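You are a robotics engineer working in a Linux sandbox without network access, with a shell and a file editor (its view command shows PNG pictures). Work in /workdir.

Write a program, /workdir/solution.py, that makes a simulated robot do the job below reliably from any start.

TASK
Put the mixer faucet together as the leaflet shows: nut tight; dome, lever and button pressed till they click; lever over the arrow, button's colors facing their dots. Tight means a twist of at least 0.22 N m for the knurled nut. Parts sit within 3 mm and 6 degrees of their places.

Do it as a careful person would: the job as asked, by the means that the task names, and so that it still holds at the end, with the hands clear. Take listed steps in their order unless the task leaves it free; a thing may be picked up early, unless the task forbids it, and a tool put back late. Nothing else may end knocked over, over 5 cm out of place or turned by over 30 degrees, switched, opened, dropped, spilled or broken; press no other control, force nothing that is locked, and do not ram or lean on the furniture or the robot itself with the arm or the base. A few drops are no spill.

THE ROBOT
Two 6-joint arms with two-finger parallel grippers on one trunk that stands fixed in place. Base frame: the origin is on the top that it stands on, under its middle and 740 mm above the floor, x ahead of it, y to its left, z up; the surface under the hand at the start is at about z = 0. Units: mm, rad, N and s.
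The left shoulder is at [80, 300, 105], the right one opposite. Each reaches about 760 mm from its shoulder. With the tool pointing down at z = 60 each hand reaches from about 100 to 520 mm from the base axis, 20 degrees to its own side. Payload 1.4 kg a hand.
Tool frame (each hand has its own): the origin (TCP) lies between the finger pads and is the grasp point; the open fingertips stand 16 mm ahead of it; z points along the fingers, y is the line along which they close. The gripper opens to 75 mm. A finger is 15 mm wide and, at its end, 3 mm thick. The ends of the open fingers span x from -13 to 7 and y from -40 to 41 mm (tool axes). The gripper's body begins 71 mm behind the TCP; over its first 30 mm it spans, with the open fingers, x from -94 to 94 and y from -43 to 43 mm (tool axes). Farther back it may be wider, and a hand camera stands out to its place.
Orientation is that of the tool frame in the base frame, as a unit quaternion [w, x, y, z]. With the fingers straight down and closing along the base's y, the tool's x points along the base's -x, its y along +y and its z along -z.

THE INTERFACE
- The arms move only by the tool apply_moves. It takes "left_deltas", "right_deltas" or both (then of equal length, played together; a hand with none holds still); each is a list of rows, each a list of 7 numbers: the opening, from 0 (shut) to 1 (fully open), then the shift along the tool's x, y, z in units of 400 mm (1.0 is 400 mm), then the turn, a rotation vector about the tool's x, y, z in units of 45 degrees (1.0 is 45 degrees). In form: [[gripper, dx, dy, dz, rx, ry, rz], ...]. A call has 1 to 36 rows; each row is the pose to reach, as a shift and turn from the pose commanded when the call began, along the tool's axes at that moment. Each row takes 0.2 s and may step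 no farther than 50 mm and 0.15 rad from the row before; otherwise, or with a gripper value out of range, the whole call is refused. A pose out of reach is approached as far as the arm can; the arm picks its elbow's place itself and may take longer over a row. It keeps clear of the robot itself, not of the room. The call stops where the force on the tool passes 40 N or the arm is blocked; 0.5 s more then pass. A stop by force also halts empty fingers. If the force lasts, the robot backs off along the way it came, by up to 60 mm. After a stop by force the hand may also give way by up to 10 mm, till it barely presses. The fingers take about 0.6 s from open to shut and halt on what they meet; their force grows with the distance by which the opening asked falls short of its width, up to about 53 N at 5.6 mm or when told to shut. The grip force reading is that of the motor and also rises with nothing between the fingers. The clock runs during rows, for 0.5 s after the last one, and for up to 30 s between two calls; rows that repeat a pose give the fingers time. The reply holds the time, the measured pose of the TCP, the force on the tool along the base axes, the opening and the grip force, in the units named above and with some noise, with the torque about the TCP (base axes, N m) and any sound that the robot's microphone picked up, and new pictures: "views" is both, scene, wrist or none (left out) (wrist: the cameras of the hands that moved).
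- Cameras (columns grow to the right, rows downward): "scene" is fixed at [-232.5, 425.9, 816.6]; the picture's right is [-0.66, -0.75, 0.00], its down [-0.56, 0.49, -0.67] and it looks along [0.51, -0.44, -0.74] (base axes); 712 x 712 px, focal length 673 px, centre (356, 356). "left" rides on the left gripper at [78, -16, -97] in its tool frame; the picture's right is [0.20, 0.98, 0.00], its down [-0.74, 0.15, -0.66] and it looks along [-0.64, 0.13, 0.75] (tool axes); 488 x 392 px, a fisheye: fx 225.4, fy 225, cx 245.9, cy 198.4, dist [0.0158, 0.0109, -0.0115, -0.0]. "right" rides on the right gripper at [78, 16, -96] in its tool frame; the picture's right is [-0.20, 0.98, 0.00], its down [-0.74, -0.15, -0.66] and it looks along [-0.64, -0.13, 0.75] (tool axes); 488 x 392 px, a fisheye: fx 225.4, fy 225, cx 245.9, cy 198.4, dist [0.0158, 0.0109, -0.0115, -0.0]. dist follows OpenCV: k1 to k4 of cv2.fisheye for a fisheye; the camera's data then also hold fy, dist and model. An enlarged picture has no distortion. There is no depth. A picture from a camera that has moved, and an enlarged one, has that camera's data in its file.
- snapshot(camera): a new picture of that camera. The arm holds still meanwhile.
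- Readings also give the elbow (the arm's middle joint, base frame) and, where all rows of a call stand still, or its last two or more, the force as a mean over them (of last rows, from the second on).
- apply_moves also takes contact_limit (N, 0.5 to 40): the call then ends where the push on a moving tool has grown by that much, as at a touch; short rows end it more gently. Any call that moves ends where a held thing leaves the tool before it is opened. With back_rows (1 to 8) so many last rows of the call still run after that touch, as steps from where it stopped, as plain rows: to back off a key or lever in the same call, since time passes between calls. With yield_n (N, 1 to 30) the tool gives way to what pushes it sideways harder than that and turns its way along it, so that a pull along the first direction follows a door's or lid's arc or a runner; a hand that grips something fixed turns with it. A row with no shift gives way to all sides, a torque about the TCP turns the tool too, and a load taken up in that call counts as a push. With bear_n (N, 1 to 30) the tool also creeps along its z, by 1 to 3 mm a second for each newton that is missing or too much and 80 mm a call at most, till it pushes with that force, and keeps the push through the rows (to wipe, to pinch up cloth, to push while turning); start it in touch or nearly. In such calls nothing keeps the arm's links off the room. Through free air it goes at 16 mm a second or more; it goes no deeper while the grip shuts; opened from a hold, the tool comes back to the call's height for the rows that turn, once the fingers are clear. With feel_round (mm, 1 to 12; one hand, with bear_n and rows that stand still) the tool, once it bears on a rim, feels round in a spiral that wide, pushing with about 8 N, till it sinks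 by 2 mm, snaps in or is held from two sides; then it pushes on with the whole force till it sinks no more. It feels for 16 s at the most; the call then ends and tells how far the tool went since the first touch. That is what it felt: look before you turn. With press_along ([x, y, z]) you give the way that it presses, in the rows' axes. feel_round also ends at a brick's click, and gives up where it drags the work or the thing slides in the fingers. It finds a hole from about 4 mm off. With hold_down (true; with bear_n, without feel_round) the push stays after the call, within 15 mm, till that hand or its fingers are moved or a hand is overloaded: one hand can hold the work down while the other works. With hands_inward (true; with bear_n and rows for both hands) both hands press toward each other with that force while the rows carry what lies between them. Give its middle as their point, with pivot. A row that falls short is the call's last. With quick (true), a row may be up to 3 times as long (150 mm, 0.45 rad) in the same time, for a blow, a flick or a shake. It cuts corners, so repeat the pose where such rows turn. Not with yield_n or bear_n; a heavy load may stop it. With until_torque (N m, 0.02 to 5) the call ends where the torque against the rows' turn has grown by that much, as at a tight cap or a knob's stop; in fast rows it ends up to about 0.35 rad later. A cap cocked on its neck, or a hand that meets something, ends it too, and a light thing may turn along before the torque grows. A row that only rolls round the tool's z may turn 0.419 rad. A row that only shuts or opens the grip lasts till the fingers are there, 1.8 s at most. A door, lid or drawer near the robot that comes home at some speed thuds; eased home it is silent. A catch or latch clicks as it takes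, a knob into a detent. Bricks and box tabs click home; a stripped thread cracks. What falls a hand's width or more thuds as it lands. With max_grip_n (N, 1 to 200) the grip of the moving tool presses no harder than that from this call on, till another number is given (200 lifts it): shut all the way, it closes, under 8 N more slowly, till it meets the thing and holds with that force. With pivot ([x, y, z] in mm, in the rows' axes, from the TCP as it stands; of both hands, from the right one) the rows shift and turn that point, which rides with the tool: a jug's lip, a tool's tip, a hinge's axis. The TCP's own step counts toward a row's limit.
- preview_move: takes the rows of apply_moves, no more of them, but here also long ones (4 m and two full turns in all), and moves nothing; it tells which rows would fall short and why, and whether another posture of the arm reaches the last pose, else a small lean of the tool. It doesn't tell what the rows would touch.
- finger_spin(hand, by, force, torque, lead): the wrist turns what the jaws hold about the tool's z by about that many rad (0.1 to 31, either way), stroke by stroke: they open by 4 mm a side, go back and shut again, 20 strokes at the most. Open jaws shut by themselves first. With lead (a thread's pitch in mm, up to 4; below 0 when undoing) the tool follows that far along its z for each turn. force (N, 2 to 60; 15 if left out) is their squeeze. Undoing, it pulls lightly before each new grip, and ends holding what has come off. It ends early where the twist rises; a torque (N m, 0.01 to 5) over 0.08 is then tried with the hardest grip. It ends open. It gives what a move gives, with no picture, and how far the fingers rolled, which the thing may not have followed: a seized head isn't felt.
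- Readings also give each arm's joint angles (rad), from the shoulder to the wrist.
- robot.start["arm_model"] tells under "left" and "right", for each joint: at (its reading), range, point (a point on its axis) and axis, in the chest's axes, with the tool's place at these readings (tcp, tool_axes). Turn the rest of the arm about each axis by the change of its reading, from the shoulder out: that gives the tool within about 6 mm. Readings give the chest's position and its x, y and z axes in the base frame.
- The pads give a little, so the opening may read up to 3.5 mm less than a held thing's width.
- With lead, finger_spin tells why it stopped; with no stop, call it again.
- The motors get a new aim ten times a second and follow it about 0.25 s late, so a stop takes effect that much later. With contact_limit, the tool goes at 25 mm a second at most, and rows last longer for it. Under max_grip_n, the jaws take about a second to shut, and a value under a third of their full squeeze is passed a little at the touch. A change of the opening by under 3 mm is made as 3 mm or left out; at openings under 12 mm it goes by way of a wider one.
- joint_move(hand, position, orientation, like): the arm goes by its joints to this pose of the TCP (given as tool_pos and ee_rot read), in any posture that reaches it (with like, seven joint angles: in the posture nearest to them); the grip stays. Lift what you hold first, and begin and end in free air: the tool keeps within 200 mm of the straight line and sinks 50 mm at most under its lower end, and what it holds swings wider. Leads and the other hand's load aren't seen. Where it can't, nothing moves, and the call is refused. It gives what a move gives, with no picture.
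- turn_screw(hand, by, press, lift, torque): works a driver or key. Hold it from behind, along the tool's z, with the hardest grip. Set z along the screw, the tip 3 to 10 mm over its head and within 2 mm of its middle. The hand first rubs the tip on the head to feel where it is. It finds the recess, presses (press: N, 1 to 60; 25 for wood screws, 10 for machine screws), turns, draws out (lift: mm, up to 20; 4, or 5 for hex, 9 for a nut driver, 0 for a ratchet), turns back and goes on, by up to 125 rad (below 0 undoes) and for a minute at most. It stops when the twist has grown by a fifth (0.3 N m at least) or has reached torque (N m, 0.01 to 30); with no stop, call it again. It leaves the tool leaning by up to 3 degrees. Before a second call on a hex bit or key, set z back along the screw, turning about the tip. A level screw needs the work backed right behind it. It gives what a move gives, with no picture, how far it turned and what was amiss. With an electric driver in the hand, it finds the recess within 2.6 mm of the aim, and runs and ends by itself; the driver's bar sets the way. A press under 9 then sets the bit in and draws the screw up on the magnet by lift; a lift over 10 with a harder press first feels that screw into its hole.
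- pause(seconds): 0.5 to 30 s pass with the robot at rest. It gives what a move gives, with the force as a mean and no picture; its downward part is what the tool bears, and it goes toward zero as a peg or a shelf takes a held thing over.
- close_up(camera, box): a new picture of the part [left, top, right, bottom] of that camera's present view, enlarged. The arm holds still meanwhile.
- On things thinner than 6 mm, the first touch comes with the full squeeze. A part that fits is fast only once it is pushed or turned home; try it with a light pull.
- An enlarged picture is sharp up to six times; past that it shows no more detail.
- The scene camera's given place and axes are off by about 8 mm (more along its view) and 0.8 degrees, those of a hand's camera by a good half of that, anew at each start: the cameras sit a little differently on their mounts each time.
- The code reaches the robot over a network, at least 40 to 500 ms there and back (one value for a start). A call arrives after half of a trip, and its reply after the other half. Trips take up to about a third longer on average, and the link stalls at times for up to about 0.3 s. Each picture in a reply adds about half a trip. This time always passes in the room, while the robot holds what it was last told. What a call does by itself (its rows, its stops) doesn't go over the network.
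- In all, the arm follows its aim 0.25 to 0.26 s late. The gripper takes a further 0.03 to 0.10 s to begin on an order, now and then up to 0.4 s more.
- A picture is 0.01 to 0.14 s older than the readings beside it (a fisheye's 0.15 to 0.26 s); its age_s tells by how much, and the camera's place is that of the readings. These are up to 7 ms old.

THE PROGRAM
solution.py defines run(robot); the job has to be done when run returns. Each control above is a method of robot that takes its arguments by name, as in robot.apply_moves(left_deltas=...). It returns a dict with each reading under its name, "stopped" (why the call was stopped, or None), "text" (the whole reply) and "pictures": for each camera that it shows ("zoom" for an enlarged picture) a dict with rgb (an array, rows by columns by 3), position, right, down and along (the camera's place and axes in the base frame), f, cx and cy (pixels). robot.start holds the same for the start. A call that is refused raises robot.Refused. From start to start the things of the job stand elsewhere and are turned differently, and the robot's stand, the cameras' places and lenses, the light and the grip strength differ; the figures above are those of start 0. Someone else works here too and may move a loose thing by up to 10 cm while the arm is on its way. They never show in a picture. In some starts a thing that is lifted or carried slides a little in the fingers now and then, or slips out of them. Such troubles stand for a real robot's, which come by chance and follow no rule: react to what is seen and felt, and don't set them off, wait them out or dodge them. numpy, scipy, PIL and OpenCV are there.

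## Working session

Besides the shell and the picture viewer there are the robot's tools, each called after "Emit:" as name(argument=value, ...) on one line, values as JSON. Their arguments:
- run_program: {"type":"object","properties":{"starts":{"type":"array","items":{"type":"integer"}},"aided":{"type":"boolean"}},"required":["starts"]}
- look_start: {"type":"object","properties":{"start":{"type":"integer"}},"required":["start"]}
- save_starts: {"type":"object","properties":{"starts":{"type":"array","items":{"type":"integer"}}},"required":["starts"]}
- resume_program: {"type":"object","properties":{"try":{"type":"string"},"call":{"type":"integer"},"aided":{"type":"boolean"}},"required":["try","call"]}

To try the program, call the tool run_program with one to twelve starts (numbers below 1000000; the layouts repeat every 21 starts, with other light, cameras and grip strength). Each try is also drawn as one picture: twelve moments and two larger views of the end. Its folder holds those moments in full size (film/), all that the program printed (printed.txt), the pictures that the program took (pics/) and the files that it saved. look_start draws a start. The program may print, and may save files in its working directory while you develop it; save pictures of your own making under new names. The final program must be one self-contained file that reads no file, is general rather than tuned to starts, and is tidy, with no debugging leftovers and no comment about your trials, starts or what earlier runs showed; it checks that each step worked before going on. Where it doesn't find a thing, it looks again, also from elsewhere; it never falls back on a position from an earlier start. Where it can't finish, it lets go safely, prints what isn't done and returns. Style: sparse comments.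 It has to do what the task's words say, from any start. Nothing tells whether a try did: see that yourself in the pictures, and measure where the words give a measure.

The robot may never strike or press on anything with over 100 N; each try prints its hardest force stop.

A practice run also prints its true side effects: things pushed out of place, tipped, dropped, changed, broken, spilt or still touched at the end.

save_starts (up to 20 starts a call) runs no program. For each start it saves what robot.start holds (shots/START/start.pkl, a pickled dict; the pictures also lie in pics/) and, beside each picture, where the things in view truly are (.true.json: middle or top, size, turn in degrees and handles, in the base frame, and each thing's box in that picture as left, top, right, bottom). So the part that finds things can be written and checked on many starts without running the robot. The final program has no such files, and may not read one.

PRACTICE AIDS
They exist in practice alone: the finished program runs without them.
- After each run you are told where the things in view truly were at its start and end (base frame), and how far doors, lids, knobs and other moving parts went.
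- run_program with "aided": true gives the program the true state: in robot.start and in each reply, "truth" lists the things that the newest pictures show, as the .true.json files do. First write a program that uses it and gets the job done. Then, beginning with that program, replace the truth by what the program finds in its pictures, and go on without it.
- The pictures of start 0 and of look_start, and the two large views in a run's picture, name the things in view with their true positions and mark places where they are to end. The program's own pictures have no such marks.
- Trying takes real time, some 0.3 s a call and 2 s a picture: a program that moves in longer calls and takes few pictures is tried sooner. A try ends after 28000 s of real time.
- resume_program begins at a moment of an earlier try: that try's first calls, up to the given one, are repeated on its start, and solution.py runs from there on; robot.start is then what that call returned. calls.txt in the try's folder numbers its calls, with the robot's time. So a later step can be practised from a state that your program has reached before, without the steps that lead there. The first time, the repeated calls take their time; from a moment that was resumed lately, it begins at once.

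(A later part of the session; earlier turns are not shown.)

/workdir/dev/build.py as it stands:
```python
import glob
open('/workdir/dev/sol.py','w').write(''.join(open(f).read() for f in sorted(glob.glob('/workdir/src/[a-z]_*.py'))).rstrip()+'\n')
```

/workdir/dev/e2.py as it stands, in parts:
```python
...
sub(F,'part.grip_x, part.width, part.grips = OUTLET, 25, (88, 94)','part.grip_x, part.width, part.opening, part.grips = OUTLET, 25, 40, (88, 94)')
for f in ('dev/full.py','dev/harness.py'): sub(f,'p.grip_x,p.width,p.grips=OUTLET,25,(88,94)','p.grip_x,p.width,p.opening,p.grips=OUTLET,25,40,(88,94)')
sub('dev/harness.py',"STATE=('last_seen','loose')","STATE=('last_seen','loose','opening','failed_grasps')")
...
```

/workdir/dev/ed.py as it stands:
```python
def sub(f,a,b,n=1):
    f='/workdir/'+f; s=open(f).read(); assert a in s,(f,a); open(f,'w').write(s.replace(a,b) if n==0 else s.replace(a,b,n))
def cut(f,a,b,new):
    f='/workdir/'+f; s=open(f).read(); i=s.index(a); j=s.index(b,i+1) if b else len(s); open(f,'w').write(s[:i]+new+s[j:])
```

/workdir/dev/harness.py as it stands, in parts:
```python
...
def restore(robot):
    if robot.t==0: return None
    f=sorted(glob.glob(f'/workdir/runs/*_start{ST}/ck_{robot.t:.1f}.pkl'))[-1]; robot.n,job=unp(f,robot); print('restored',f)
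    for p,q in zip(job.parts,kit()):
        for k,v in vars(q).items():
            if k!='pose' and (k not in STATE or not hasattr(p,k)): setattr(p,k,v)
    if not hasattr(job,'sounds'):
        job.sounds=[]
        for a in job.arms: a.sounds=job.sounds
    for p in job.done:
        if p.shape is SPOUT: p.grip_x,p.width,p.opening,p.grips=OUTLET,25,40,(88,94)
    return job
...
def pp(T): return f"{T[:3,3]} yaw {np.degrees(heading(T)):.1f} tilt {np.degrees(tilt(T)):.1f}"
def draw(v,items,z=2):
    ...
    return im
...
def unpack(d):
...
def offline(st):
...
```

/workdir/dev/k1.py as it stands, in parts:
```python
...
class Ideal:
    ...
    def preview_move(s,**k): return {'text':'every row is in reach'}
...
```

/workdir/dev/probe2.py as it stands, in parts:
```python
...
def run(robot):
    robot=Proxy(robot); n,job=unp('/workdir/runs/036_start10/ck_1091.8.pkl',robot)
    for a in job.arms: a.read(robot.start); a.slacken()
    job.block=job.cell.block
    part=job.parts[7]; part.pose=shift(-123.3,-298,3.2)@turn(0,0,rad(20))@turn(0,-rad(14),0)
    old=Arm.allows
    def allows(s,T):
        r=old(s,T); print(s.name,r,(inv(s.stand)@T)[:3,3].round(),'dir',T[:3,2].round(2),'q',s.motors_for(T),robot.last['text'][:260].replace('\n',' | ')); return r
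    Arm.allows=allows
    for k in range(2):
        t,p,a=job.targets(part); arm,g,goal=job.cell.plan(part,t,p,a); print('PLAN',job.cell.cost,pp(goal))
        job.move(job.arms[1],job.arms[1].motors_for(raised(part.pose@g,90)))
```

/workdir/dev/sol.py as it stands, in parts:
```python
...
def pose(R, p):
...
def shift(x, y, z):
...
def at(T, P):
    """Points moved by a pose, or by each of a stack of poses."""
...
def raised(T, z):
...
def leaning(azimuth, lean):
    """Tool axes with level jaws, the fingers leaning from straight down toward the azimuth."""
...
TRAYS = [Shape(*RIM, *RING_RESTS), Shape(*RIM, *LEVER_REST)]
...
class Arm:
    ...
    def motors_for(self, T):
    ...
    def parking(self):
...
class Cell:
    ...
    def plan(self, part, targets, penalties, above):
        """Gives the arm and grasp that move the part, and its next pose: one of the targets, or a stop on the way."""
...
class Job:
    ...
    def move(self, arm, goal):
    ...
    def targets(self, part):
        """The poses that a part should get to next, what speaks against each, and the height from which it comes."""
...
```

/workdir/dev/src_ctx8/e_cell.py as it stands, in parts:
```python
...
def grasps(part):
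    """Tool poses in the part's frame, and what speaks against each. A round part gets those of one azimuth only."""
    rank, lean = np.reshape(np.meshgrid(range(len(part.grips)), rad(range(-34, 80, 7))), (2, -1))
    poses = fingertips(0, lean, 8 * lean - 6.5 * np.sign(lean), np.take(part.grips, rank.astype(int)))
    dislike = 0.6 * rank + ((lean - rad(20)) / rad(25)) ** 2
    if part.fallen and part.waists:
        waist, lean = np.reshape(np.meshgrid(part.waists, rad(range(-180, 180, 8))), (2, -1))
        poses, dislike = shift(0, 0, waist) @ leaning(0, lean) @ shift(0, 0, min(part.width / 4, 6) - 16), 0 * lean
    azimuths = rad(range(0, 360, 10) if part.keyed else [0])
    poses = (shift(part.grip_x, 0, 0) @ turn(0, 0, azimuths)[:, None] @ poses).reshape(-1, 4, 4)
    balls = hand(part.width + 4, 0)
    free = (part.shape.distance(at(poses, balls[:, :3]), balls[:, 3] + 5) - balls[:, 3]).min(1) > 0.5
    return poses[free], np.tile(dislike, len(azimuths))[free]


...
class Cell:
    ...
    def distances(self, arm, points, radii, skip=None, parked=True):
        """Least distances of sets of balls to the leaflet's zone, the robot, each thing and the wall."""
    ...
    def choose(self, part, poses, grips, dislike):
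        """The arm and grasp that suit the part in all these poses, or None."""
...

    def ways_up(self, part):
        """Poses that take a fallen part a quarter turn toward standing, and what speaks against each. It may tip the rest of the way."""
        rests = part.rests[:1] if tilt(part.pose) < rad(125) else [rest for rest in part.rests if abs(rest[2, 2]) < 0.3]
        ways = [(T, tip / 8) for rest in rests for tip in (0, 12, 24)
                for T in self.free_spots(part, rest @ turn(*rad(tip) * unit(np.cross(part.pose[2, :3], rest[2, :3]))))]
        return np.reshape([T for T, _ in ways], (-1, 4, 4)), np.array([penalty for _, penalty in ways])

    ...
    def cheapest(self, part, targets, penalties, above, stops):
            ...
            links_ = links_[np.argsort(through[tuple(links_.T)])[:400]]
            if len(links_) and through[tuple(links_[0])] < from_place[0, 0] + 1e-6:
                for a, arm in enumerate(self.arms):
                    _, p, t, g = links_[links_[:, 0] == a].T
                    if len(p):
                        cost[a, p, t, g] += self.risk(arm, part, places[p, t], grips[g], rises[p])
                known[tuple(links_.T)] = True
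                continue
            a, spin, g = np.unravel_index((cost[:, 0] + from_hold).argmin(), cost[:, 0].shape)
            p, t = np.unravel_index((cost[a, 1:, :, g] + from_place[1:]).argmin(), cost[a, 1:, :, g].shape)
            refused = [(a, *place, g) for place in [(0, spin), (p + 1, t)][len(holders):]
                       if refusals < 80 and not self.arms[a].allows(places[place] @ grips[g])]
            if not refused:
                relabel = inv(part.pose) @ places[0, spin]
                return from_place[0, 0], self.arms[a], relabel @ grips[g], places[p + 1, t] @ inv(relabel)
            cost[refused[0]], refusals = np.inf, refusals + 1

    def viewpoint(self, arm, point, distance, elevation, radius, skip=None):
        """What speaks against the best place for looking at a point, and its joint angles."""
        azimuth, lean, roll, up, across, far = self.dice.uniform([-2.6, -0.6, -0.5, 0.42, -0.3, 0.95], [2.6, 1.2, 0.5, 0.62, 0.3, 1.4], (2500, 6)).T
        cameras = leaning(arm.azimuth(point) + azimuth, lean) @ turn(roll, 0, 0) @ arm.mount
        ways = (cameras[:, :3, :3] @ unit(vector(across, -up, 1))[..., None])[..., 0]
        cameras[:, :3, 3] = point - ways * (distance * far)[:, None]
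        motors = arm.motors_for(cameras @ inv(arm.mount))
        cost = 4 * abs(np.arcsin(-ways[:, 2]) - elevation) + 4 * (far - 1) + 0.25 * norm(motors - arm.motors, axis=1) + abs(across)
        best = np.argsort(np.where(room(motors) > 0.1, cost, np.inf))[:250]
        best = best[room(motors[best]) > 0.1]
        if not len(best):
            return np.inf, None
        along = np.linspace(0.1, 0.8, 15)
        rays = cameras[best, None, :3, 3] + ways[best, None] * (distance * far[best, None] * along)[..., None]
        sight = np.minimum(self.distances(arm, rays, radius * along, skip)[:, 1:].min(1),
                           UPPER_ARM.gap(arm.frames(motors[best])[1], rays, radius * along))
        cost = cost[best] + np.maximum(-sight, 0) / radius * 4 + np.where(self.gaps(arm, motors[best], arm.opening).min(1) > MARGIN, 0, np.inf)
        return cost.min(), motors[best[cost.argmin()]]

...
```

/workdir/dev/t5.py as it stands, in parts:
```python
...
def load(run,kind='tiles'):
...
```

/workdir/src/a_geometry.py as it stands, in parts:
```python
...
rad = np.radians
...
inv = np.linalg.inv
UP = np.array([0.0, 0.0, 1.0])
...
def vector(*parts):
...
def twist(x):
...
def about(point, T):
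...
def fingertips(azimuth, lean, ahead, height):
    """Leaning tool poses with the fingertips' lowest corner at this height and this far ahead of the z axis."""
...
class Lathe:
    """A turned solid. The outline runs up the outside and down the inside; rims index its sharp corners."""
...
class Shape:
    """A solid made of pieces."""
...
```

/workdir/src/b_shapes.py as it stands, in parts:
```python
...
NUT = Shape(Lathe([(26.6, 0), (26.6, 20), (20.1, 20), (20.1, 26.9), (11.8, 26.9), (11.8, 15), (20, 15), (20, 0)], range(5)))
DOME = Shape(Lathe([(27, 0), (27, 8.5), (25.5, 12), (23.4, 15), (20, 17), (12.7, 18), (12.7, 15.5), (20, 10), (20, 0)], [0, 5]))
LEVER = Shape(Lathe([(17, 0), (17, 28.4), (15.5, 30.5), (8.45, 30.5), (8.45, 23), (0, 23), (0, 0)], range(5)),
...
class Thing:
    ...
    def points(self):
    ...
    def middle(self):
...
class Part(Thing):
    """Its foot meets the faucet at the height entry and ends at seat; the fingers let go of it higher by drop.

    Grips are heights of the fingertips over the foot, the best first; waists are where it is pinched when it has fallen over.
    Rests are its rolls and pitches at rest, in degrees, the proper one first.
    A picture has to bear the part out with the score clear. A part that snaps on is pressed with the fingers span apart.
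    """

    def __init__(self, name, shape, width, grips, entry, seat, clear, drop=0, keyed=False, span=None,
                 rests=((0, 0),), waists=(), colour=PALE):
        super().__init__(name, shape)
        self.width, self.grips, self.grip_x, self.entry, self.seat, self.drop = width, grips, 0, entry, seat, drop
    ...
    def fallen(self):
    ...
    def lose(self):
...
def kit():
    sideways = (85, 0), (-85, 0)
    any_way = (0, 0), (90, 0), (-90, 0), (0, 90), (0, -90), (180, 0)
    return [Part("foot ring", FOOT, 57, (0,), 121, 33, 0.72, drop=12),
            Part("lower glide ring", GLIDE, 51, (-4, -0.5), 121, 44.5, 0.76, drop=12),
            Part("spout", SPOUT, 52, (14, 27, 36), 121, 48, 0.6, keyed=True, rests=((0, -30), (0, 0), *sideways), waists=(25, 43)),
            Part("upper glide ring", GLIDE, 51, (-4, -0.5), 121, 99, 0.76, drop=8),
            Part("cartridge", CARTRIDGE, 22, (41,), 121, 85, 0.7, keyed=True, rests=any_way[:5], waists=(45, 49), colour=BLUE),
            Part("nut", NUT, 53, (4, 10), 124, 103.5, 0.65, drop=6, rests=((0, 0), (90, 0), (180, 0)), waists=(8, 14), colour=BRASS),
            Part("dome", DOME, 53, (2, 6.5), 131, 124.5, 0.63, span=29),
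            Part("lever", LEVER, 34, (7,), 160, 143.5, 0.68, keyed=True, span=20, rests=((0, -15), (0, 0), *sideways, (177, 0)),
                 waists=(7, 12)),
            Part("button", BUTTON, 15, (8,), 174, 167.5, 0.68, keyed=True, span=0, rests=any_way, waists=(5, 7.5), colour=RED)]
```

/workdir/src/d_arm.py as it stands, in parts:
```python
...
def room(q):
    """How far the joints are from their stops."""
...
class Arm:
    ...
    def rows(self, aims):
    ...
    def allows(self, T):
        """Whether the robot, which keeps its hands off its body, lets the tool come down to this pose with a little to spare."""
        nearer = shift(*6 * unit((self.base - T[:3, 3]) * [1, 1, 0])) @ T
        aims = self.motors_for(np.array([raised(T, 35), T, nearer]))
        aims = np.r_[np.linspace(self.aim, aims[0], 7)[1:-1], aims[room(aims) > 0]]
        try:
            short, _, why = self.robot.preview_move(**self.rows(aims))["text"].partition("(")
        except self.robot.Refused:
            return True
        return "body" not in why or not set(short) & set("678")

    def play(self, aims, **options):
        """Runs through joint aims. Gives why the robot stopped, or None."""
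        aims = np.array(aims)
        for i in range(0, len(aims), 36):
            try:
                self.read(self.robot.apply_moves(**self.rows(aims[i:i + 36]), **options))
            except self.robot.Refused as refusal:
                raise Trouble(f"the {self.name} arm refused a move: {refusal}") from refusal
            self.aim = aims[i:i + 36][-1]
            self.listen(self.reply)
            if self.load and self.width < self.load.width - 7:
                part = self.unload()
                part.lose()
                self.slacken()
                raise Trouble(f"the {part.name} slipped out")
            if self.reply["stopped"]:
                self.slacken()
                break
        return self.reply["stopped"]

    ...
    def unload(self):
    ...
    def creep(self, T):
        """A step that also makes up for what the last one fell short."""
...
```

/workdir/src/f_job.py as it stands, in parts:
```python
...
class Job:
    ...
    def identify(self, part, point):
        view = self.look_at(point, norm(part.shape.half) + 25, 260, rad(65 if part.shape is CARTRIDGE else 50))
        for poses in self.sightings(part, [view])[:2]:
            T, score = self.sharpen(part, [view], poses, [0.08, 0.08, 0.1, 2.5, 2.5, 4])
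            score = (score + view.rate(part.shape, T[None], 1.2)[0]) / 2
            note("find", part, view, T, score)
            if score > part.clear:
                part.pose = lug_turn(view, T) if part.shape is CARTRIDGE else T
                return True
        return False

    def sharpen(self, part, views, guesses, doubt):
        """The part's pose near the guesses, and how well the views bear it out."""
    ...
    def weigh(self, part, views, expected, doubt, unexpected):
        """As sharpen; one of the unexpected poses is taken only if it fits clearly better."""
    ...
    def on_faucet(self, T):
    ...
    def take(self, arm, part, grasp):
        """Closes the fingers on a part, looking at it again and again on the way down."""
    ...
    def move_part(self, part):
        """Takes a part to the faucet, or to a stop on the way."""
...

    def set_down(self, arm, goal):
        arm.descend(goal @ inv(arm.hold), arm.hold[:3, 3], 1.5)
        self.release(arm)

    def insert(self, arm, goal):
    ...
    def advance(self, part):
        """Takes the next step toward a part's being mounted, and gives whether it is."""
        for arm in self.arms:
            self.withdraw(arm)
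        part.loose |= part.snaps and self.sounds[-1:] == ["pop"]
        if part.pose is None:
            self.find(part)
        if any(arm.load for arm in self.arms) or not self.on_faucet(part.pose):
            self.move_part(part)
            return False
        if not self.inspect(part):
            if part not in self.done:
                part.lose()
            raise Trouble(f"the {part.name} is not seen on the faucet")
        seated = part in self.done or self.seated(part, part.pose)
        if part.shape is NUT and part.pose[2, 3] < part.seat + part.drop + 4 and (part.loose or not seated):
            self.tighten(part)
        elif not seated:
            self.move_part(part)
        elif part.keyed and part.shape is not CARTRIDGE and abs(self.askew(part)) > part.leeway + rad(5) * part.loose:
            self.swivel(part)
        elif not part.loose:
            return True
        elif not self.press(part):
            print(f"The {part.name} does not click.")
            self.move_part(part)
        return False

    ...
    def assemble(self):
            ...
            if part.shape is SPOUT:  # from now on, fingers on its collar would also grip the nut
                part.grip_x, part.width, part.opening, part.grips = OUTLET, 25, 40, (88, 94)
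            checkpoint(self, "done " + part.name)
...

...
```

```bash
cd /workdir; awk 'NR>488 && NR<760 {print $4}' runs/036_start10/calls.txt | uniq -c | tr '\n' ' ' | tr -s ' '; echo; grep -c preview runs/036_start*/calls.txt; cd dev; python3 - <<'E'
from ed import *
sub('dev/probe2.py',"    for k in range(2):","    job.move(job.arms[0],job.arms[0].parking()); job.move(job.arms[1],job.arms[1].parking())\n    for k in range(5):")
sub('dev/probe2.py',"        job.move(job.arms[1],job.arms[1].motors_for(raised(part.pose@g,90)))","        job.move(job.arms[1],job.arms[1].motors_for(shift(-123,-298,90)@leaning(rad(-100+40*k),rad(15))))")
E
```

```text
 1 apply_moves 2 close_up 2 preview_move 2 apply_moves 1 close_up 1 apply_moves 1 close_up 2 apply_moves 1 close_up 7 apply_moves 1 close_up 8 apply_moves 88 preview_move 1 apply_moves 1 close_up 1 apply_moves 1 close_up 2 apply_moves 1 close_up 6 apply_moves 1 close_up 7 apply_moves 86 preview_move 1 apply_moves 1 close_up 1 apply_moves 1 close_up 2 apply_moves 1 close_up 6 apply_moves 1 close_up 7 apply_moves 26 preview_move 
runs/036_start10/calls.txt:1156
runs/036_start19/calls.txt:16
runs/036_start2/calls.txt:28
runs/036_start6/calls.txt:56
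runs/036_start7/calls.txt:24
```

Emit:
run_program(starts=[10], aided=true)

```text
start 10: the program ran to its end; ended at 73 s after 187 calls; force stops 0; side effects: none; picture: runs/038_start10/film.png
truly, at the start (base frame, mm): foot ring middle [137.0, 199.0, 6.0], turned -52.0 degrees; glide ring middle [278.0, 260.0, 15.0], turned -90.0 degrees; glide ring middle [278.0, 172.0, 15.0], turned -90.0 degrees; swivel spout middle [341.0, 52.0, 31.0], turned 65.0 degrees; valve cartridge middle [372.0, -313.0, 42.0], turned -94.0 degrees; knurled nut middle [319.0, -377.0, 18.0], turned -87.0 degrees; dome cover middle [322.0, -472.0, 13.0], turned -48.0 degrees; faucet lever middle [229.0, -450.0, 12.0], turned 23.0 degrees; hot and cold button middle [296.0, -300.0, 11.0], turned 4.0 degrees; parts tray middle [320.0, 172.0, 37.0], turned -90.0 degrees; parts tray middle [325.0, -398.0, 11.0], turned -94.0 degrees; leaflet middle [561.0, -179.0, 133.0], turned -93.0 degrees; faucet block middle [315.0, -113.0, 61.0], turned -90.0 degrees
truly, at the end (base frame, mm): foot ring middle [137.0, 199.0, 6.0], turned -52.0 degrees; glide ring middle [278.0, 260.0, 15.0], turned -90.0 degrees; glide ring middle [278.0, 172.0, 15.0], turned -90.0 degrees; swivel spout middle [341.0, 52.0, 31.0], turned 65.0 degrees; valve cartridge middle [372.0, -313.0, 42.0], turned -94.0 degrees; knurled nut middle [319.0, -377.0, 18.0], turned -87.0 degrees; dome cover middle [322.0, -472.0, 13.0], turned -48.0 degrees; faucet lever middle [229.0, -450.0, 12.0], turned 23.0 degrees; hot and cold button middle [296.0, -300.0, 11.0], turned 4.0 degrees; parts tray middle [325.0, -398.0, 11.0], turned -94.0 degrees; faucet block middle [315.0, -113.0, 61.0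], turned -90.0 degrees; parts tray middle [320.0, 172.0, 37.0], turned -90.0 degrees; leaflet middle [561.0, -179.0, 133.0], turned -93.0 degrees
```

```bash
cd /workdir; wc -l runs/038_start10/log.txt; grep -n "PLAN" runs/038_start10/log.txt; grep False runs/038_start10/log.txt | head -12 | cut -c1-430; echo; grep True runs/038_start10/log.txt | cut -c1-330 | head -14
```

```text
185 runs/038_start10/log.txt
3:PLAN 2.0982750496270564 [ -0.   -0.  143.5] yaw 0.0 tilt 0.0
92:PLAN 4.109317342019738 [-125.   -300.      4.39] yaw 20.0 tilt 15.0
179:PLAN 4.1131636258568145 [-125.   -300.      4.39] yaw 20.0 tilt 15.0
182:PLAN 2.0682409360139 [ -0.   -0.  143.5] yaw 0.0 tilt 0.0
185:PLAN 2.0862311437631247 [ -0.   -0.  143.5] yaw 0.0 tilt 0.0
right False [ 175. -409.   29.] dir [ 0.55  0.2  -0.81] q [-1.14 -0.47  2.59  0.94  1.01 -1.48] right hand would fall short: row 3, 4, 5, 6, 7, 8 (row 3: the arm would meet the robot's body; short by 5.0 mm and 0.227 rad; another posture of the arm reaches the last pose)
right False [ 174. -410.   28.] dir [ 0.64  0.23 -0.73] q [-1.29 -0.42  2.6   0.99  0.88 -1.66] right hand would fall short: row 3, 4, 5, 6, 7, 8 (row 3: the arm would meet the robot's body; short by 8.0 mm and 0.279 rad; another posture of the arm reaches the last pose)
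right False [ 175. -410.   29.] dir [ 0.52  0.26 -0.81] q [-1.14 -0.42  2.56  1.    1.01 -1.68] right hand would fall short: row 3, 4, 5, 6, 7, 8 (row 3: the arm would meet the robot's body; short by 8.0 mm and 0.314 rad; another posture of the arm reaches the last pose)
right False [ 173. -409.   28.] dir [ 0.66  0.15 -0.73] q [-1.28 -0.5   2.64  0.92  0.89 -1.43] right hand would fall short: row 3, 4, 5, 6, 7, 8 (row 3: the arm would meet the robot's body; short by 6.0 mm and 0.209 rad; another posture of the arm reaches the last pose)
right False [ 174. -409.   29.] dir [ 0.57  0.14 -0.81] q [-1.14 -0.53  2.61  0.89  1.02 -1.26] right hand would fall short: row 3, 4, 5, 6, 7, 8 (row 3: the arm would meet the robot's body; short by 4.0 mm and 0.14 rad; another posture of the arm reaches the last pose)
right False [ 175. -410.   29.] dir [ 0.49  0.31 -0.81] q [-1.14 -0.38  2.54  1.05  1.02 -1.88] right hand would fall short: row 3, 4, 5, 6, 7, 8 (row 3: the arm would meet the robot's body; short by 10.0 mm and 0.401 rad; another posture of the arm reaches the last pose)
right False [ 174. -410.   28.] dir [ 0.61  0.31 -0.73] q [-1.28 -0.34  2.55  1.06  0.9  -1.87] right hand would fall short: row 3, 4, 5, 6, 7, 8 (row 3: the arm would meet the robot's body; short by 10.0 mm and 0.367 rad; another posture of the arm reaches the last pose)
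right False [ 176. -409.   29.] dir [ 0.44  0.21 -0.88] q [-1.   -0.47  2.56  0.95  1.13 -1.51] right hand would fall short: row 3, 4, 5, 6, 7, 8 (row 3: the arm would meet the robot's body; short by 6.0 mm and 0.244 rad; another posture of the arm reaches the last pose)
right False [ 176. -410.   29.] dir [ 0.41  0.24 -0.88] q [-1.   -0.45  2.55  0.99  1.13 -1.7 ] right hand would fall short: row 3, 4, 5, 6, 7, 8 (row 3: the arm would meet the robot's body; short by 8.0 mm and 0.332 rad; another posture of the arm reaches the last pose)
right False [ 176. -409.   29.] dir [ 0.46  0.17 -0.87] q [-1.   -0.49  2.57  0.91  1.14 -1.32] right hand would fall short: row 3, 4, 5, 6, 7, 8 (row 3: the arm would meet the robot's body; short by 4.0 mm and 0.157 rad; another posture of the arm reaches the last pose)
right False [ 176. -410.   29.] dir [ 0.38  0.28 -0.88] q [-1.   -0.43  2.54  1.03  1.14 -1.89] right hand would fall short: row 3, 4, 5, 6, 7, 8 (row 3: the arm would meet the robot's body; short by 10.0 mm and 0.419 rad; another posture of the arm reaches the last pose)
right False [ 175. -408.   29.] dir [ 0.47  0.12 -0.88] q [-1.   -0.51  2.58  0.87  1.15 -1.13] right hand would fall short: row 3, 4, 5, 6, 7, 8 (row 3: the arm would meet the robot's body; short by 2.0 mm and 0.087 rad; another posture of the arm reaches the last pose)

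right True [ 175. -409.   29.] dir [ 0.55  0.2  -0.81] q [-1.14 -0.47  2.59  0.94  1.01 -1.48] every row is in reach
right True [ 303. -107.  168.] dir [ 0.37  0.   -0.93] q [0.71 0.02 1.62 1.17 1.85 0.68] every row is in reach
right True [ 303. -107.  168.] dir [ 0.37  0.   -0.93] q [0.71 0.02 1.62 1.17 1.85 0.68] every row is in reach
right True [ 302. -107.  168.] dir [ 0.48  0.   -0.87] q [ 0.76 -0.07  1.73  1.06  1.95  0.7 ] every row is in reach
right True [ 303. -108.  168.] dir [ 0.37  0.07 -0.93] q [ 0.7  -0.    1.64  1.13  1.79  0.5 ] every row is in reach
right True [ 302. -106.  168.] dir [ 0.48 -0.08 -0.87] q [ 0.78 -0.03  1.68  1.14  2.01  0.9 ] every row is in reach
right True [ 303. -106.  168.] dir [ 0.37 -0.07 -0.93] q [0.72 0.04 1.59 1.23 1.9  0.86] every row is in reach
right True [ 304. -108.  168.] dir [ 0.35  0.13 -0.93] q [ 0.68 -0.02  1.66  1.1   1.73  0.32] every row is in reach
right True [ 302. -108.  168.] dir [ 0.48  0.08 -0.87] q [ 0.74 -0.1   1.77  1.    1.87  0.51] every row is in reach
right True [ 304. -107.  168.] dir [ 0.25  0.04 -0.97] q [0.66 0.1  1.52 1.25 1.73 0.48] every row is in reach
right True [ 305. -108.  168.] dir [ 0.24  0.09 -0.97] q [0.66 0.1  1.53 1.23 1.69 0.31] every row is in reach
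right True [ 304. -107.  168.] dir [ 0.26  0.   -0.97] q [0.66 0.11 1.51 1.28 1.77 0.65] every row is in reach
right True [ 305. -108.  168.] dir [ 0.22  0.13 -0.97] q [0.66 0.09 1.53 1.22 1.64 0.14] every row is in reach
right True [ 304. -107.  168.] dir [ 0.25 -0.04 -0.97] q [0.67 0.12 1.5  1.31 1.8  0.83] every row is in reach
```

```bash
cd /workdir/dev; cat > /tmp/e.py <<'E'
import sys; sys.path.insert(0,'/workdir/dev')
from ed import *
F='src/f_job.py'; D='src/d_arm.py'; B='src/b_shapes.py'; A='src/a_geometry.py'; C='src/e_cell.py'
cut(D,'        aims = np.r_[np.linspace(self.aim, aims[0], 7)','\n    def play','''        way = np.linspace(self.aim, aims[0], 7)[1:-1]
        way[:, 2] = np.minimum(way[:, 2], 1.7)
        try:
            text = self.robot.preview_move(**self.rows(np.r_[way, aims[room(aims) > 0]]))["text"]
        except self.robot.Refused:
            return True
        return not re.search("row [678]: [^;]*body", text)
''')
cut(C,'            a, spin, g = np.unravel_index((cost[:, 0] + from_hold)','    def viewpoint','''            way, p = [], 0
            while from_place[p, 0] < end[p] and len(way) < 8:
                a, t, g = np.unravel_index((cost[:, p] + from_hold).argmin(), cost[:, p].shape)
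                way.append((a, p, t, g))
                p, t = np.unravel_index((cost[a, :, :, g] + from_place).argmin(), cost[a, :, :, g].shape)
                way.append((a, p, t, g))
            refused = [(a, p, t, g) for a, p, t, g in way[len(holders):]
                       if refusals < 60 and not self.arms[a].allows(places[p, t] @ grips[g])]
            if not refused:
                (a, _, spin, g), (_, p, t, _) = way[:2]
                relabel = inv(part.pose) @ places[0, spin]
                return from_place[0, 0], self.arms[a], relabel @ grips[g], places[p, t] @ inv(relabel)
            cost[refused[0]], refusals = np.inf, refusals + 1

''')
sub(C,'''    rank, lean = np.reshape(np.meshgrid(range(len(part.grips)), rad(range(-34, 80, 7))), (2, -1))
    poses = fingertips(0, lean, 8 * lean - 6.5 * np.sign(lean), np.take(part.grips, rank.astype(int)))
    dislike = 0.6 * rank + ((lean - rad(20)) / rad(25)) ** 2
''','''    height, dislike, lean = np.array([(*grip, lean) for grip in part.grips.items() for lean in rad(range(-34, 80, 7))]).T
    poses = fingertips(0, lean, 8 * lean - 6.5 * np.sign(lean), height)
    dislike += ((lean - rad(20)) / rad(25)) ** 2
''')
sub(B,'Grips are heights of the fingertips over the foot, the best first; waists are where it is pinched when it has fallen over.','Grips are heights of the fingertips over the foot, each with what speaks against it. Waists are where it is pinched when fallen.')
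sub(B,'57, (0,),','57, {0: 0},')
sub(B,'51, (-4, -0.5),','51, {-4: 0, -0.5: 0.6},',0)
sub(B,'(14, 27, 36)','{14: 0, 27: 0.6, 36: 1.2}')
sub(B,'22, (41,),','22, {41: 0},')
sub(B,'53, (4, 10),','53, {4: 0, 10: 0.6},')
sub(B,'53, (2, 6.5),','53, {2: 0, 6: 7},')
sub(B,'34, (7,),','34, {7: 0},')
sub(B,'15, (8,),','15, {8: 0},')
sub(F,'40, (88, 94)','40, {88: 0, 94: 0.6}')
sub('dev/harness.py','40,(88,94)','40,{88:0,94:.6}'); sub('dev/full.py','40,(88,94)','40,{88:0,94:.6}')
E
python3 /tmp/e.py; python3 build.py; timeout 560 python3 k1.py 1 5 10 14 | grep -v choose | cut -c1-110
```

```text
start 1 sim 670 cpu 10 rss 246
   foot ring right 2.9 spare 15 h 4.0 [-0. -0. 45.] yaw 30.0 tilt 0.0 lean 43.0
   lower glide ring left 2.7 spare 15 h -1.0 [-0.  -0.  56.5] yaw -80.0 tilt 0.0 lean 29.0
   spout left 3.1 spare 15 h 17.0 [-0. -0. 48.] yaw 0.0 tilt 0.0 lean 29.0
   upper glide ring left 3.2 spare 15 h -1.0 [  0.   0. 107.] yaw -50.0 tilt 0.0 lean 29.0
   cartridge right 7.6 spare 15 h 43.0 [ 0.  0. 85.] yaw 0.0 tilt 0.0 lean -20.0
   nut right 2.1 spare 15 h 6.0 [ -0.   -0.  109.5] yaw 60.0 tilt 0.0 lean 22.0
   dome right 3.5 spare 15 h 4.0 [  0.    0.  124.5] yaw 80.0 tilt 0.0 lean 22.0
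   lever right 3.9 spare 15 h 9.0 [-140.   -315.      4.39] yaw 0.0 tilt 15.0 lean 15.0
   lever right 2.0 spare 15 h 9.0 [ -0.   -0.  143.5] yaw 0.0 tilt 0.0 lean 22.0
   button right 7.3 spare 15 h 11.0 [ -0.   -0.  167.5] yaw 0.0 tilt 0.0 lean 29.0
   OK
no truth foot ring
start 5 sim 672 cpu 15 rss 253
   foot ring right 2.8 spare 15 h 4.0 [ 0.  0. 45.] yaw 10.0 tilt 0.0 lean 43.0
   lower glide ring left 2.7 spare 15 h -1.0 [ 0.   0.  56.5] yaw -30.0 tilt 0.0 lean 29.0
   spout left 3.7 spare 15 h 17.0 [ 0.  0. 48.] yaw -30.0 tilt 0.0 lean 29.0
   upper glide ring left 3.1 spare 15 h -2.0 [  0.   0. 107.] yaw -50.0 tilt 0.0 lean 22.0
   cartridge right 3.5 spare 15 h 44.0 [ 0.  0. 85.] yaw -0.0 tilt 0.0 lean 29.0
   nut right 2.1 spare 15 h 7.0 [  0.    0.  109.5] yaw -50.0 tilt 0.0 lean 29.0
   dome right 11.6 spare 15 h 10.0 [  0.    0.  124.5] yaw -90.0 tilt 0.0 lean 36.0
   lever right 1.9 spare 15 h 10.0 [  0.   -0.  143.5] yaw -0.0 tilt 0.0 lean 29.0
   button left 4.9 spare 15 h 11.0 [  0.    0.  167.5] yaw -0.0 tilt 0.0 lean 29.0
   OK
start 10 sim 685 cpu 13 rss 253
   foot ring right 2.7 spare 15 h 4.0 [-0.  0. 45.] yaw -20.0 tilt 0.0 lean 43.0
   lower glide ring left 2.7 spare 15 h -1.0 [ 0.   0.  56.5] yaw -80.0 tilt 0.0 lean 29.0
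   spout left 4.6 spare 15 h 18.0 [-0. -0. 48.] yaw 75.0 tilt 0.0 lean 36.0
   upper glide ring left 3.2 spare 15 h -1.0 [  0.   0. 107.] yaw -50.0 tilt 0.0 lean 29.0
   cartridge right 3.2 spare 15 h 43.0 [ 0.  0. 85.] yaw -0.0 tilt 0.0 lean 22.0
   nut right 2.1 spare 15 h 6.0 [ -0.   -0.  109.5] yaw 20.0 tilt 0.0 lean 22.0
   dome right 3.4 spare 15 h 4.0 [  0.    0.  124.5] yaw 70.0 tilt 0.0 lean 22.0
   lever right 5.1 spare 15 h 9.0 [-125.   -300.      4.39] yaw 20.0 tilt 15.0 lean 15.0
   lever right 2.1 spare 15 h 9.0 [ -0.    0.  143.5] yaw -0.0 tilt 0.0 lean 22.0
   button right 5.4 spare 15 h 11.0 [  0.    0.  167.5] yaw 0.0 tilt 0.0 lean 29.0
   OK
start 14 sim 804 cpu 20 rss 266
   foot ring left 5.6 spare 15 h 0.0 [-125.   -0.    0.] yaw -30.0 tilt 0.0 lean 1.0
   foot ring right 2.8 spare 15 h 4.0 [ 0.  0. 45.] yaw -70.0 tilt 0.0 lean 43.0
   lower glide ring left 2.7 spare 15 h -2.0 [-0.   0.  56.5] yaw -40.0 tilt 0.0 lean 22.0
   spout left 4.7 spare 15 h 17.0 [ 0. -0. 48.] yaw 90.0 tilt 0.0 lean 29.0
   upper glide ring left 3.1 spare 15 h -2.0 [  0.   0. 107.] yaw -50.0 tilt 0.0 lean 22.0
   cartridge right 5.9 spare 15 h 43.0 [ -95. -120.    0.] yaw -40.0 tilt 0.0 lean 22.0
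   cartridge left 3.3 spare 15 h 44.0 [ 0.  0. 85.] yaw 0.0 tilt 0.0 lean 29.0
   nut right 2.2 spare 15 h 7.0 [  0.    0.  109.5] yaw 30.0 tilt 0.0 lean 29.0
   dome right 7.7 spare 15 h 6.0 [ -0.   -0.  124.5] yaw -110.0 tilt 0.0 lean 43.0
   lever left 2.0 spare 15 h 9.0 [  0.    0.  143.5] yaw 0.0 tilt 0.0 lean 22.0
   button right 5.5 spare 15 h 12.0 [  0.    0.  167.5] yaw -0.0 tilt 0.0 lean 36.0
   OK
```

```bash
cd /workdir/dev; cat > w3.py <<'E'
from harness import *
for st in range(20):
    job=offline(st); job.block=job.cell.block
    for a in job.arms: a.allows=lambda T:True
    for p in job.parts[:6]: p.pose=shift(0,0,p.seat); job.done.append(p)
    p=job.parts[6]
    if p.pose is None: continue
    tr=[t for t in job.cell.trays if t.shape is TRAYS[1]][0]
    a,g,goal=job.cell.plan(p,*job.targets(p))
    print(st,p.pose[:3,3].round(),'in tray',(inv(tr.pose)@p.pose)[:2,3].round(),a.name,round(job.cell.cost,1),p.opening-p.width,'corner',min(at(g,[[6,0,16],[-6,0,16]])[:,2]).round(1),'lean',np.degrees(np.arcsin(-g[2,0])).round(),goal[:3,3].round())
E
python3 w3.py | grep -v "no truth"
```

```text
0 [  52. -385.    4.] in tray [ 42. -88.] right 3.5 15 corner 2.0 lean 22.0 [  0.  -0. 124.]
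1 [  47. -373.    4.] in tray [ 42. -88.] right 3.5 15 corner 2.0 lean 22.0 [  0.   0. 124.]
2 [  39. -360.    4.] in tray [ 42. -88.] right 3.5 15 corner 2.0 lean 22.0 [  0.   0. 124.]
3 [  58. -376.    4.] in tray [ 53. -91.] right 4.5 15 corner 2.0 lean 29.0 [ -0.   0. 124.]
4 [  53. -373.    4.] in tray [ 42. -87.] right 3.7 15 corner 2.0 lean 29.0 [ -0.   0. 124.]
5 [  61. -387.    4.] in tray [  56. -102.] right 11.6 15 corner 6.0 lean 36.0 [  0.   0. 124.]
6 [  64. -375.    4.] in tray [ 42. -88.] right 3.5 15 corner 2.0 lean 22.0 [  0.   0. 124.]
7 [  27. -357.    4.] in tray [ 41. -88.] right 3.5 15 corner 2.0 lean 22.0 [  0.   0. 124.]
8 [  71. -405.    4.] in tray [  55. -103.] right 13.6 15 corner 6.0 lean 29.0 [  0.   0. 124.]
9 [  47. -373.    4.] in tray [ 42. -88.] right 3.5 15 corner 2.0 lean 22.0 [  0.   0. 124.]
10 [   7. -359.    4.] in tray [  2. -74.] right 3.4 15 corner 2.0 lean 22.0 [  0.   0. 124.]
11 [  54. -424.    4.] in tray [ 43. -88.] right 3.6 15 corner 2.0 lean 22.0 [  0.   0. 124.]
12 [  80. -405.    4.] in tray [ 42. -88.] right 3.5 15 corner 2.0 lean 22.0 [  0.   0. 124.]
13 [  36. -371.    4.] in tray [ 42. -88.] right 3.5 15 corner 2.0 lean 22.0 [  0.   0. 124.]
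14 [  55. -402.    4.] in tray [  48. -105.] right 7.7 15 corner 2.0 lean 43.0 [ -0.  -0. 124.]
15 [  81. -407.    4.] in tray [ 50. -90.] right 4.2 15 corner 2.0 lean 22.0 [  0.   0. 124.]
16 [  33. -356.    4.] in tray [ 41. -75.] right 3.4 15 corner 2.0 lean 22.0 [  0.   0. 124.]
17 [  58. -386.    4.] in tray [ 42. -88.] right 3.5 15 corner 2.0 lean 22.0 [ -0.   0. 124.]
18 [  47. -373.    4.] in tray [ 42. -88.] right 3.5 15 corner 2.0 lean 22.0 [  0.   0. 124.]
19 [  56. -350.    4.] in tray [ 41. -88.] right 3.5 15 corner 2.0 lean 22.0 [  0.  -0. 124.]
```

```bash
cd /workdir/dev; (timeout 560 python3 k1.py 0 2 3 4 6 7 8 9 > /tmp/k_a.txt &  timeout 560 python3 k1.py 11 12 13 15 16 17 18 19 > /tmp/k_b.txt; wait); cat /tmp/k_a.txt /tmp/k_b.txt | grep -v choose | python3 -c "
import sys,re
for l in sys.stdin:
    m=re.search(r'(left|right) ([\d.]+) spare',l)
    if not m or float(m[2])>5.5: print(l.rstrip()[:120])"
```

```text
start 0 sim 703 cpu 21 rss 253
   OK
start 2 sim 641 cpu 14 rss 253
   upper glide ring left 10.5 spare 15 h 3.0 [ -0.  -0. 107.] yaw 70.0 tilt 0.0 lean -34.0
   OK
start 3 sim 709 cpu 27 rss 253
   spout left 5.7 spare 15 h 18.0 [ 0. -0. 48.] yaw 75.0 tilt 0.0 lean 43.0
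   button right 7.5 spare 15 h 11.0 [ -20. -210.    4.] yaw 60.0 tilt 0.0 lean 29.0
   OK
start 4 sim 679 cpu 21 rss 253
   button left 6.4 spare 15 h 10.0 [ -5. 180.   4.] yaw -40.0 tilt 0.0 lean 22.0
   OK
start 6 sim 716 cpu 68 rss 253
   spout left 8.7 spare 15 h 44.0 [-110.   -120.     20.01] yaw -165.7 tilt 40.6 lean 80.0
   OK
start 7 sim 667 cpu 10 rss 253
   cartridge right 7.0 spare 15 h 42.0 [ 0.  0. 85.] yaw 0.0 tilt 0.0 lean -13.0
   button right 5.6 spare 15 h 11.0 [  0.    0.  167.5] yaw -0.0 tilt 0.0 lean 29.0
   OK
start 8 sim 700 cpu 15 rss 279
   dome right 13.6 spare 15 h 9.0 [  0.    0.  124.5] yaw -140.0 tilt 0.0 lean 29.0
   button right 6.8 spare 15 h 10.0 [ -20. -240.    4.] yaw -100.0 tilt 0.0 lean 22.0
   OK
start 9 sim 643 cpu 9 rss 279
   OK
start 11 sim 705 cpu 16 rss 222
   button right 6.2 spare 15 h 10.0 [  0.    0.  167.5] yaw -0.0 tilt 0.0 lean 22.0
   OK
start 12 sim 622 cpu 14 rss 224
   button right 5.6 spare 15 h 11.0 [ -0.    0.  167.5] yaw 0.0 tilt 0.0 lean 29.0
   OK
start 13 sim 645 cpu 21 rss 231
   button right 6.7 spare 15 h 11.0 [ -35. -315.    4.] yaw -20.0 tilt 0.0 lean 29.0
   OK
start 15 sim 711 cpu 23 rss 231
   button right 6.4 spare 15 h 10.0 [ -35. -135.    0.] yaw 40.0 tilt 0.0 lean 22.0
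   OK
start 16 sim 649 cpu 18 rss 238
   lever right 5.7 spare 15 h 9.0 [-140.   -375.      4.39] yaw 0.0 tilt 15.0 lean 15.0
   OK
start 17 sim 648 cpu 14 rss 238
   lever right 6.1 spare 15 h 11.0 [  0.    0.  143.5] yaw -0.0 tilt 0.0 lean 36.0
   OK
start 18 sim 651 cpu 23 rss 238
   button right 7.4 spare 15 h 10.0 [-140. -420.    0.] yaw -20.0 tilt 0.0 lean 22.0
   OK
start 19 sim 672 cpu 15 rss 241
   OK
```

```bash
cd /workdir/dev; cat > /tmp/e.py <<'E'
import sys; sys.path.insert(0,'/workdir/dev')
from ed import *
F='src/f_job.py'; D='src/d_arm.py'; B='src/b_shapes.py'; A='src/a_geometry.py'; C='src/e_cell.py'
sub(B,'53, {2: 0, 6: 7},','53, {2: 0, 6: 9},')
sub(B,'131, 124.5, 0.63, span=29)','131, 124.5, 0.63, span=29, rests=((0, 0), (180, 0)))')
sub(B,'121, 33, 0.72, drop=12)','121, 33, 0.72, drop=12, rests=((0, 0), (180, 0)))')
sub(B,'''DOME = Shape(Lathe([(27, 0), (27, 8.5), (25.5, 12), (23.4, 15), (20, 17), (12.7, 18), (12.7, 15.5), (20, 10), (20, 0)], [0, 5]))''',
'''DOME = Shape(Lathe([(27, 0), (27, 8.5), (25.5, 12), (23.4, 15), (20, 17), (12.7, 18), (12.7, 14.5), (20.7, 7), (20.7, 0)], [0, 5, 6, 7, 8]))''')
sub(C,'''    def ways_up(self, part):''','''    def way_out(self, ring):
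        """For a ring that is hemmed in so that fingers fit on no two sides: its poses on a way into the open. Else None."""
        angles = rad(np.arange(0, 360, 10))
        ways, skin = vector(np.cos(angles), np.sin(angles), 0), ring.points()
        sides = ring.middle() * [1, 1, 0] + (ring.width / 2 + 8) * ways + (skin[:, 2].min() + 6) * UP
        gaps = self.distances(self.arms[0], sides[:, None], np.zeros(1), ring)[:, 1:].min(1)
        if gaps.reshape(2, -1).min(0).max() > 4:
            return None
        paths = shift(*(ways[:, None] * np.linspace(0, 40, 6)[:, None]).T).swapaxes(0, 1) @ ring.pose
        gaps = self.distances(self.arms[0], at(paths, ring.shape.skin), np.zeros(1), ring)[..., 1:].min(-1)
        gains = gaps[:, 1:].min(1) + gaps[:, -1] - 2 * gaps[:, 0]
        return paths[gains.argmax()] if gains.max() > 5 else None

    def ways_up(self, part):''')
sub(F,'''    def set_down(self, arm, goal):''','''    def drag(self, ring):
        """Slides a ring out of a tight place with the shut fingers in its hole, and gives whether it did."""
        path = self.cell.way_out(ring)
        if path is None:
            return False
        low, high = np.percentile(ring.points()[:, 2], [0, 100])
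        azimuth, lean = np.reshape(np.meshgrid(rad(range(0, 360, 15)), rad([8, 15, 22, 29])), (2, -1))
        tips = inv(ring.pose) @ shift(*ring.middle()[:2], 0) @ fingertips(azimuth, lean, -5, max(high - 7, low + 0.3))
        width, ring.width, ring.opening = ring.width, 0, 0
        try:
            choice = self.cell.choose(ring, path[[0, -1]], tips, abs(lean - rad(20)))
            if choice:
                arm, grasp = choice
                self.take(arm, ring, grasp)
                arm.creep(path @ grasp)
                arm.unload().lose()
        finally:
            ring.width = width
        return bool(choice)

    def set_down(self, arm, goal):''')
sub(F,'''        if any(arm.load for arm in self.arms) or not self.on_faucet(part.pose):
            self.move_part(part)
            return False
''','''        held = any(arm.load for arm in self.arms)
        if held or not self.on_faucet(part.pose):
            if held or part.keyed or not self.drag(part):
                self.move_part(part)
            return False
''')
sub(F,'''            T, score = self.sharpen(part, [view], poses, [0.08, 0.08, 0.1, 2.5, 2.5, 4])
''','''            poses = self.cell.dice.choice(poses, 3000)
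            propped = poses @ about(part.shape.middle, twist((self.cell.dice.normal(size=(3000, 6)) * [0.25, 0.25, 0.25, 3, 3, 3]).T))
            T, score = self.weigh(part, [view], poses, [0.08, 0.08, 0.1, 2.5, 2.5, 4], propped)
''')
E
python3 /tmp/e.py; python3 build.py; cat > w4.py <<'E'
from harness import *
job=offline(19); part=job.parts[6]; part.pose=None; out=[]
for n in (56,60,65,71):
    d=pickle.load(open(f'/workdir/runs/036_start19/v_{n:03}.pkl','rb')); v=unpack(d[2]); job.look_at=lambda *a:v
    sol.note=lambda l,p,v,T,s:(print(n,pp(T),round(s,2)),out.append(cv2.resize(draw(v,[(p.shape,T)])[300:1400,300:1400],(700,700))))
    part.pose=None; print(job.identify(part,d[3][:3,3]))
cv2.imwrite('/tmp/m.jpg',np.vstack([np.hstack(out[i:i+2]) for i in (0,2)])[...,::-1])
E
python3 w4.py
```

```text
   weigh 0.69 0.69 [-0.01  0.14  0.18] [-0.17  0.07 12.11]
56 [  67.16 -156.89   21.61] yaw 117.2 tilt 178.7 0.74
True
   weigh 0.7 0.7 [0.04 0.17 0.25] [-0.22  0.07  6.95]
60 [  67.   -155.11   21.21] yaw 113.6 tilt 179.2 0.75
True
   weigh 0.67 0.66 [ 0.37  0.27 -0.45] [-0.45  0.79 18.58]
65 [  67.01 -155.02   21.22] yaw -108.6 tilt 179.8 0.73
True
   weigh 0.68 0.68 [0.16 0.27 0.39] [ -0.21   0.2  -21.01]
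71 [  67.28 -155.04   21.05] yaw 84.1 tilt 179.8 0.73
True
```

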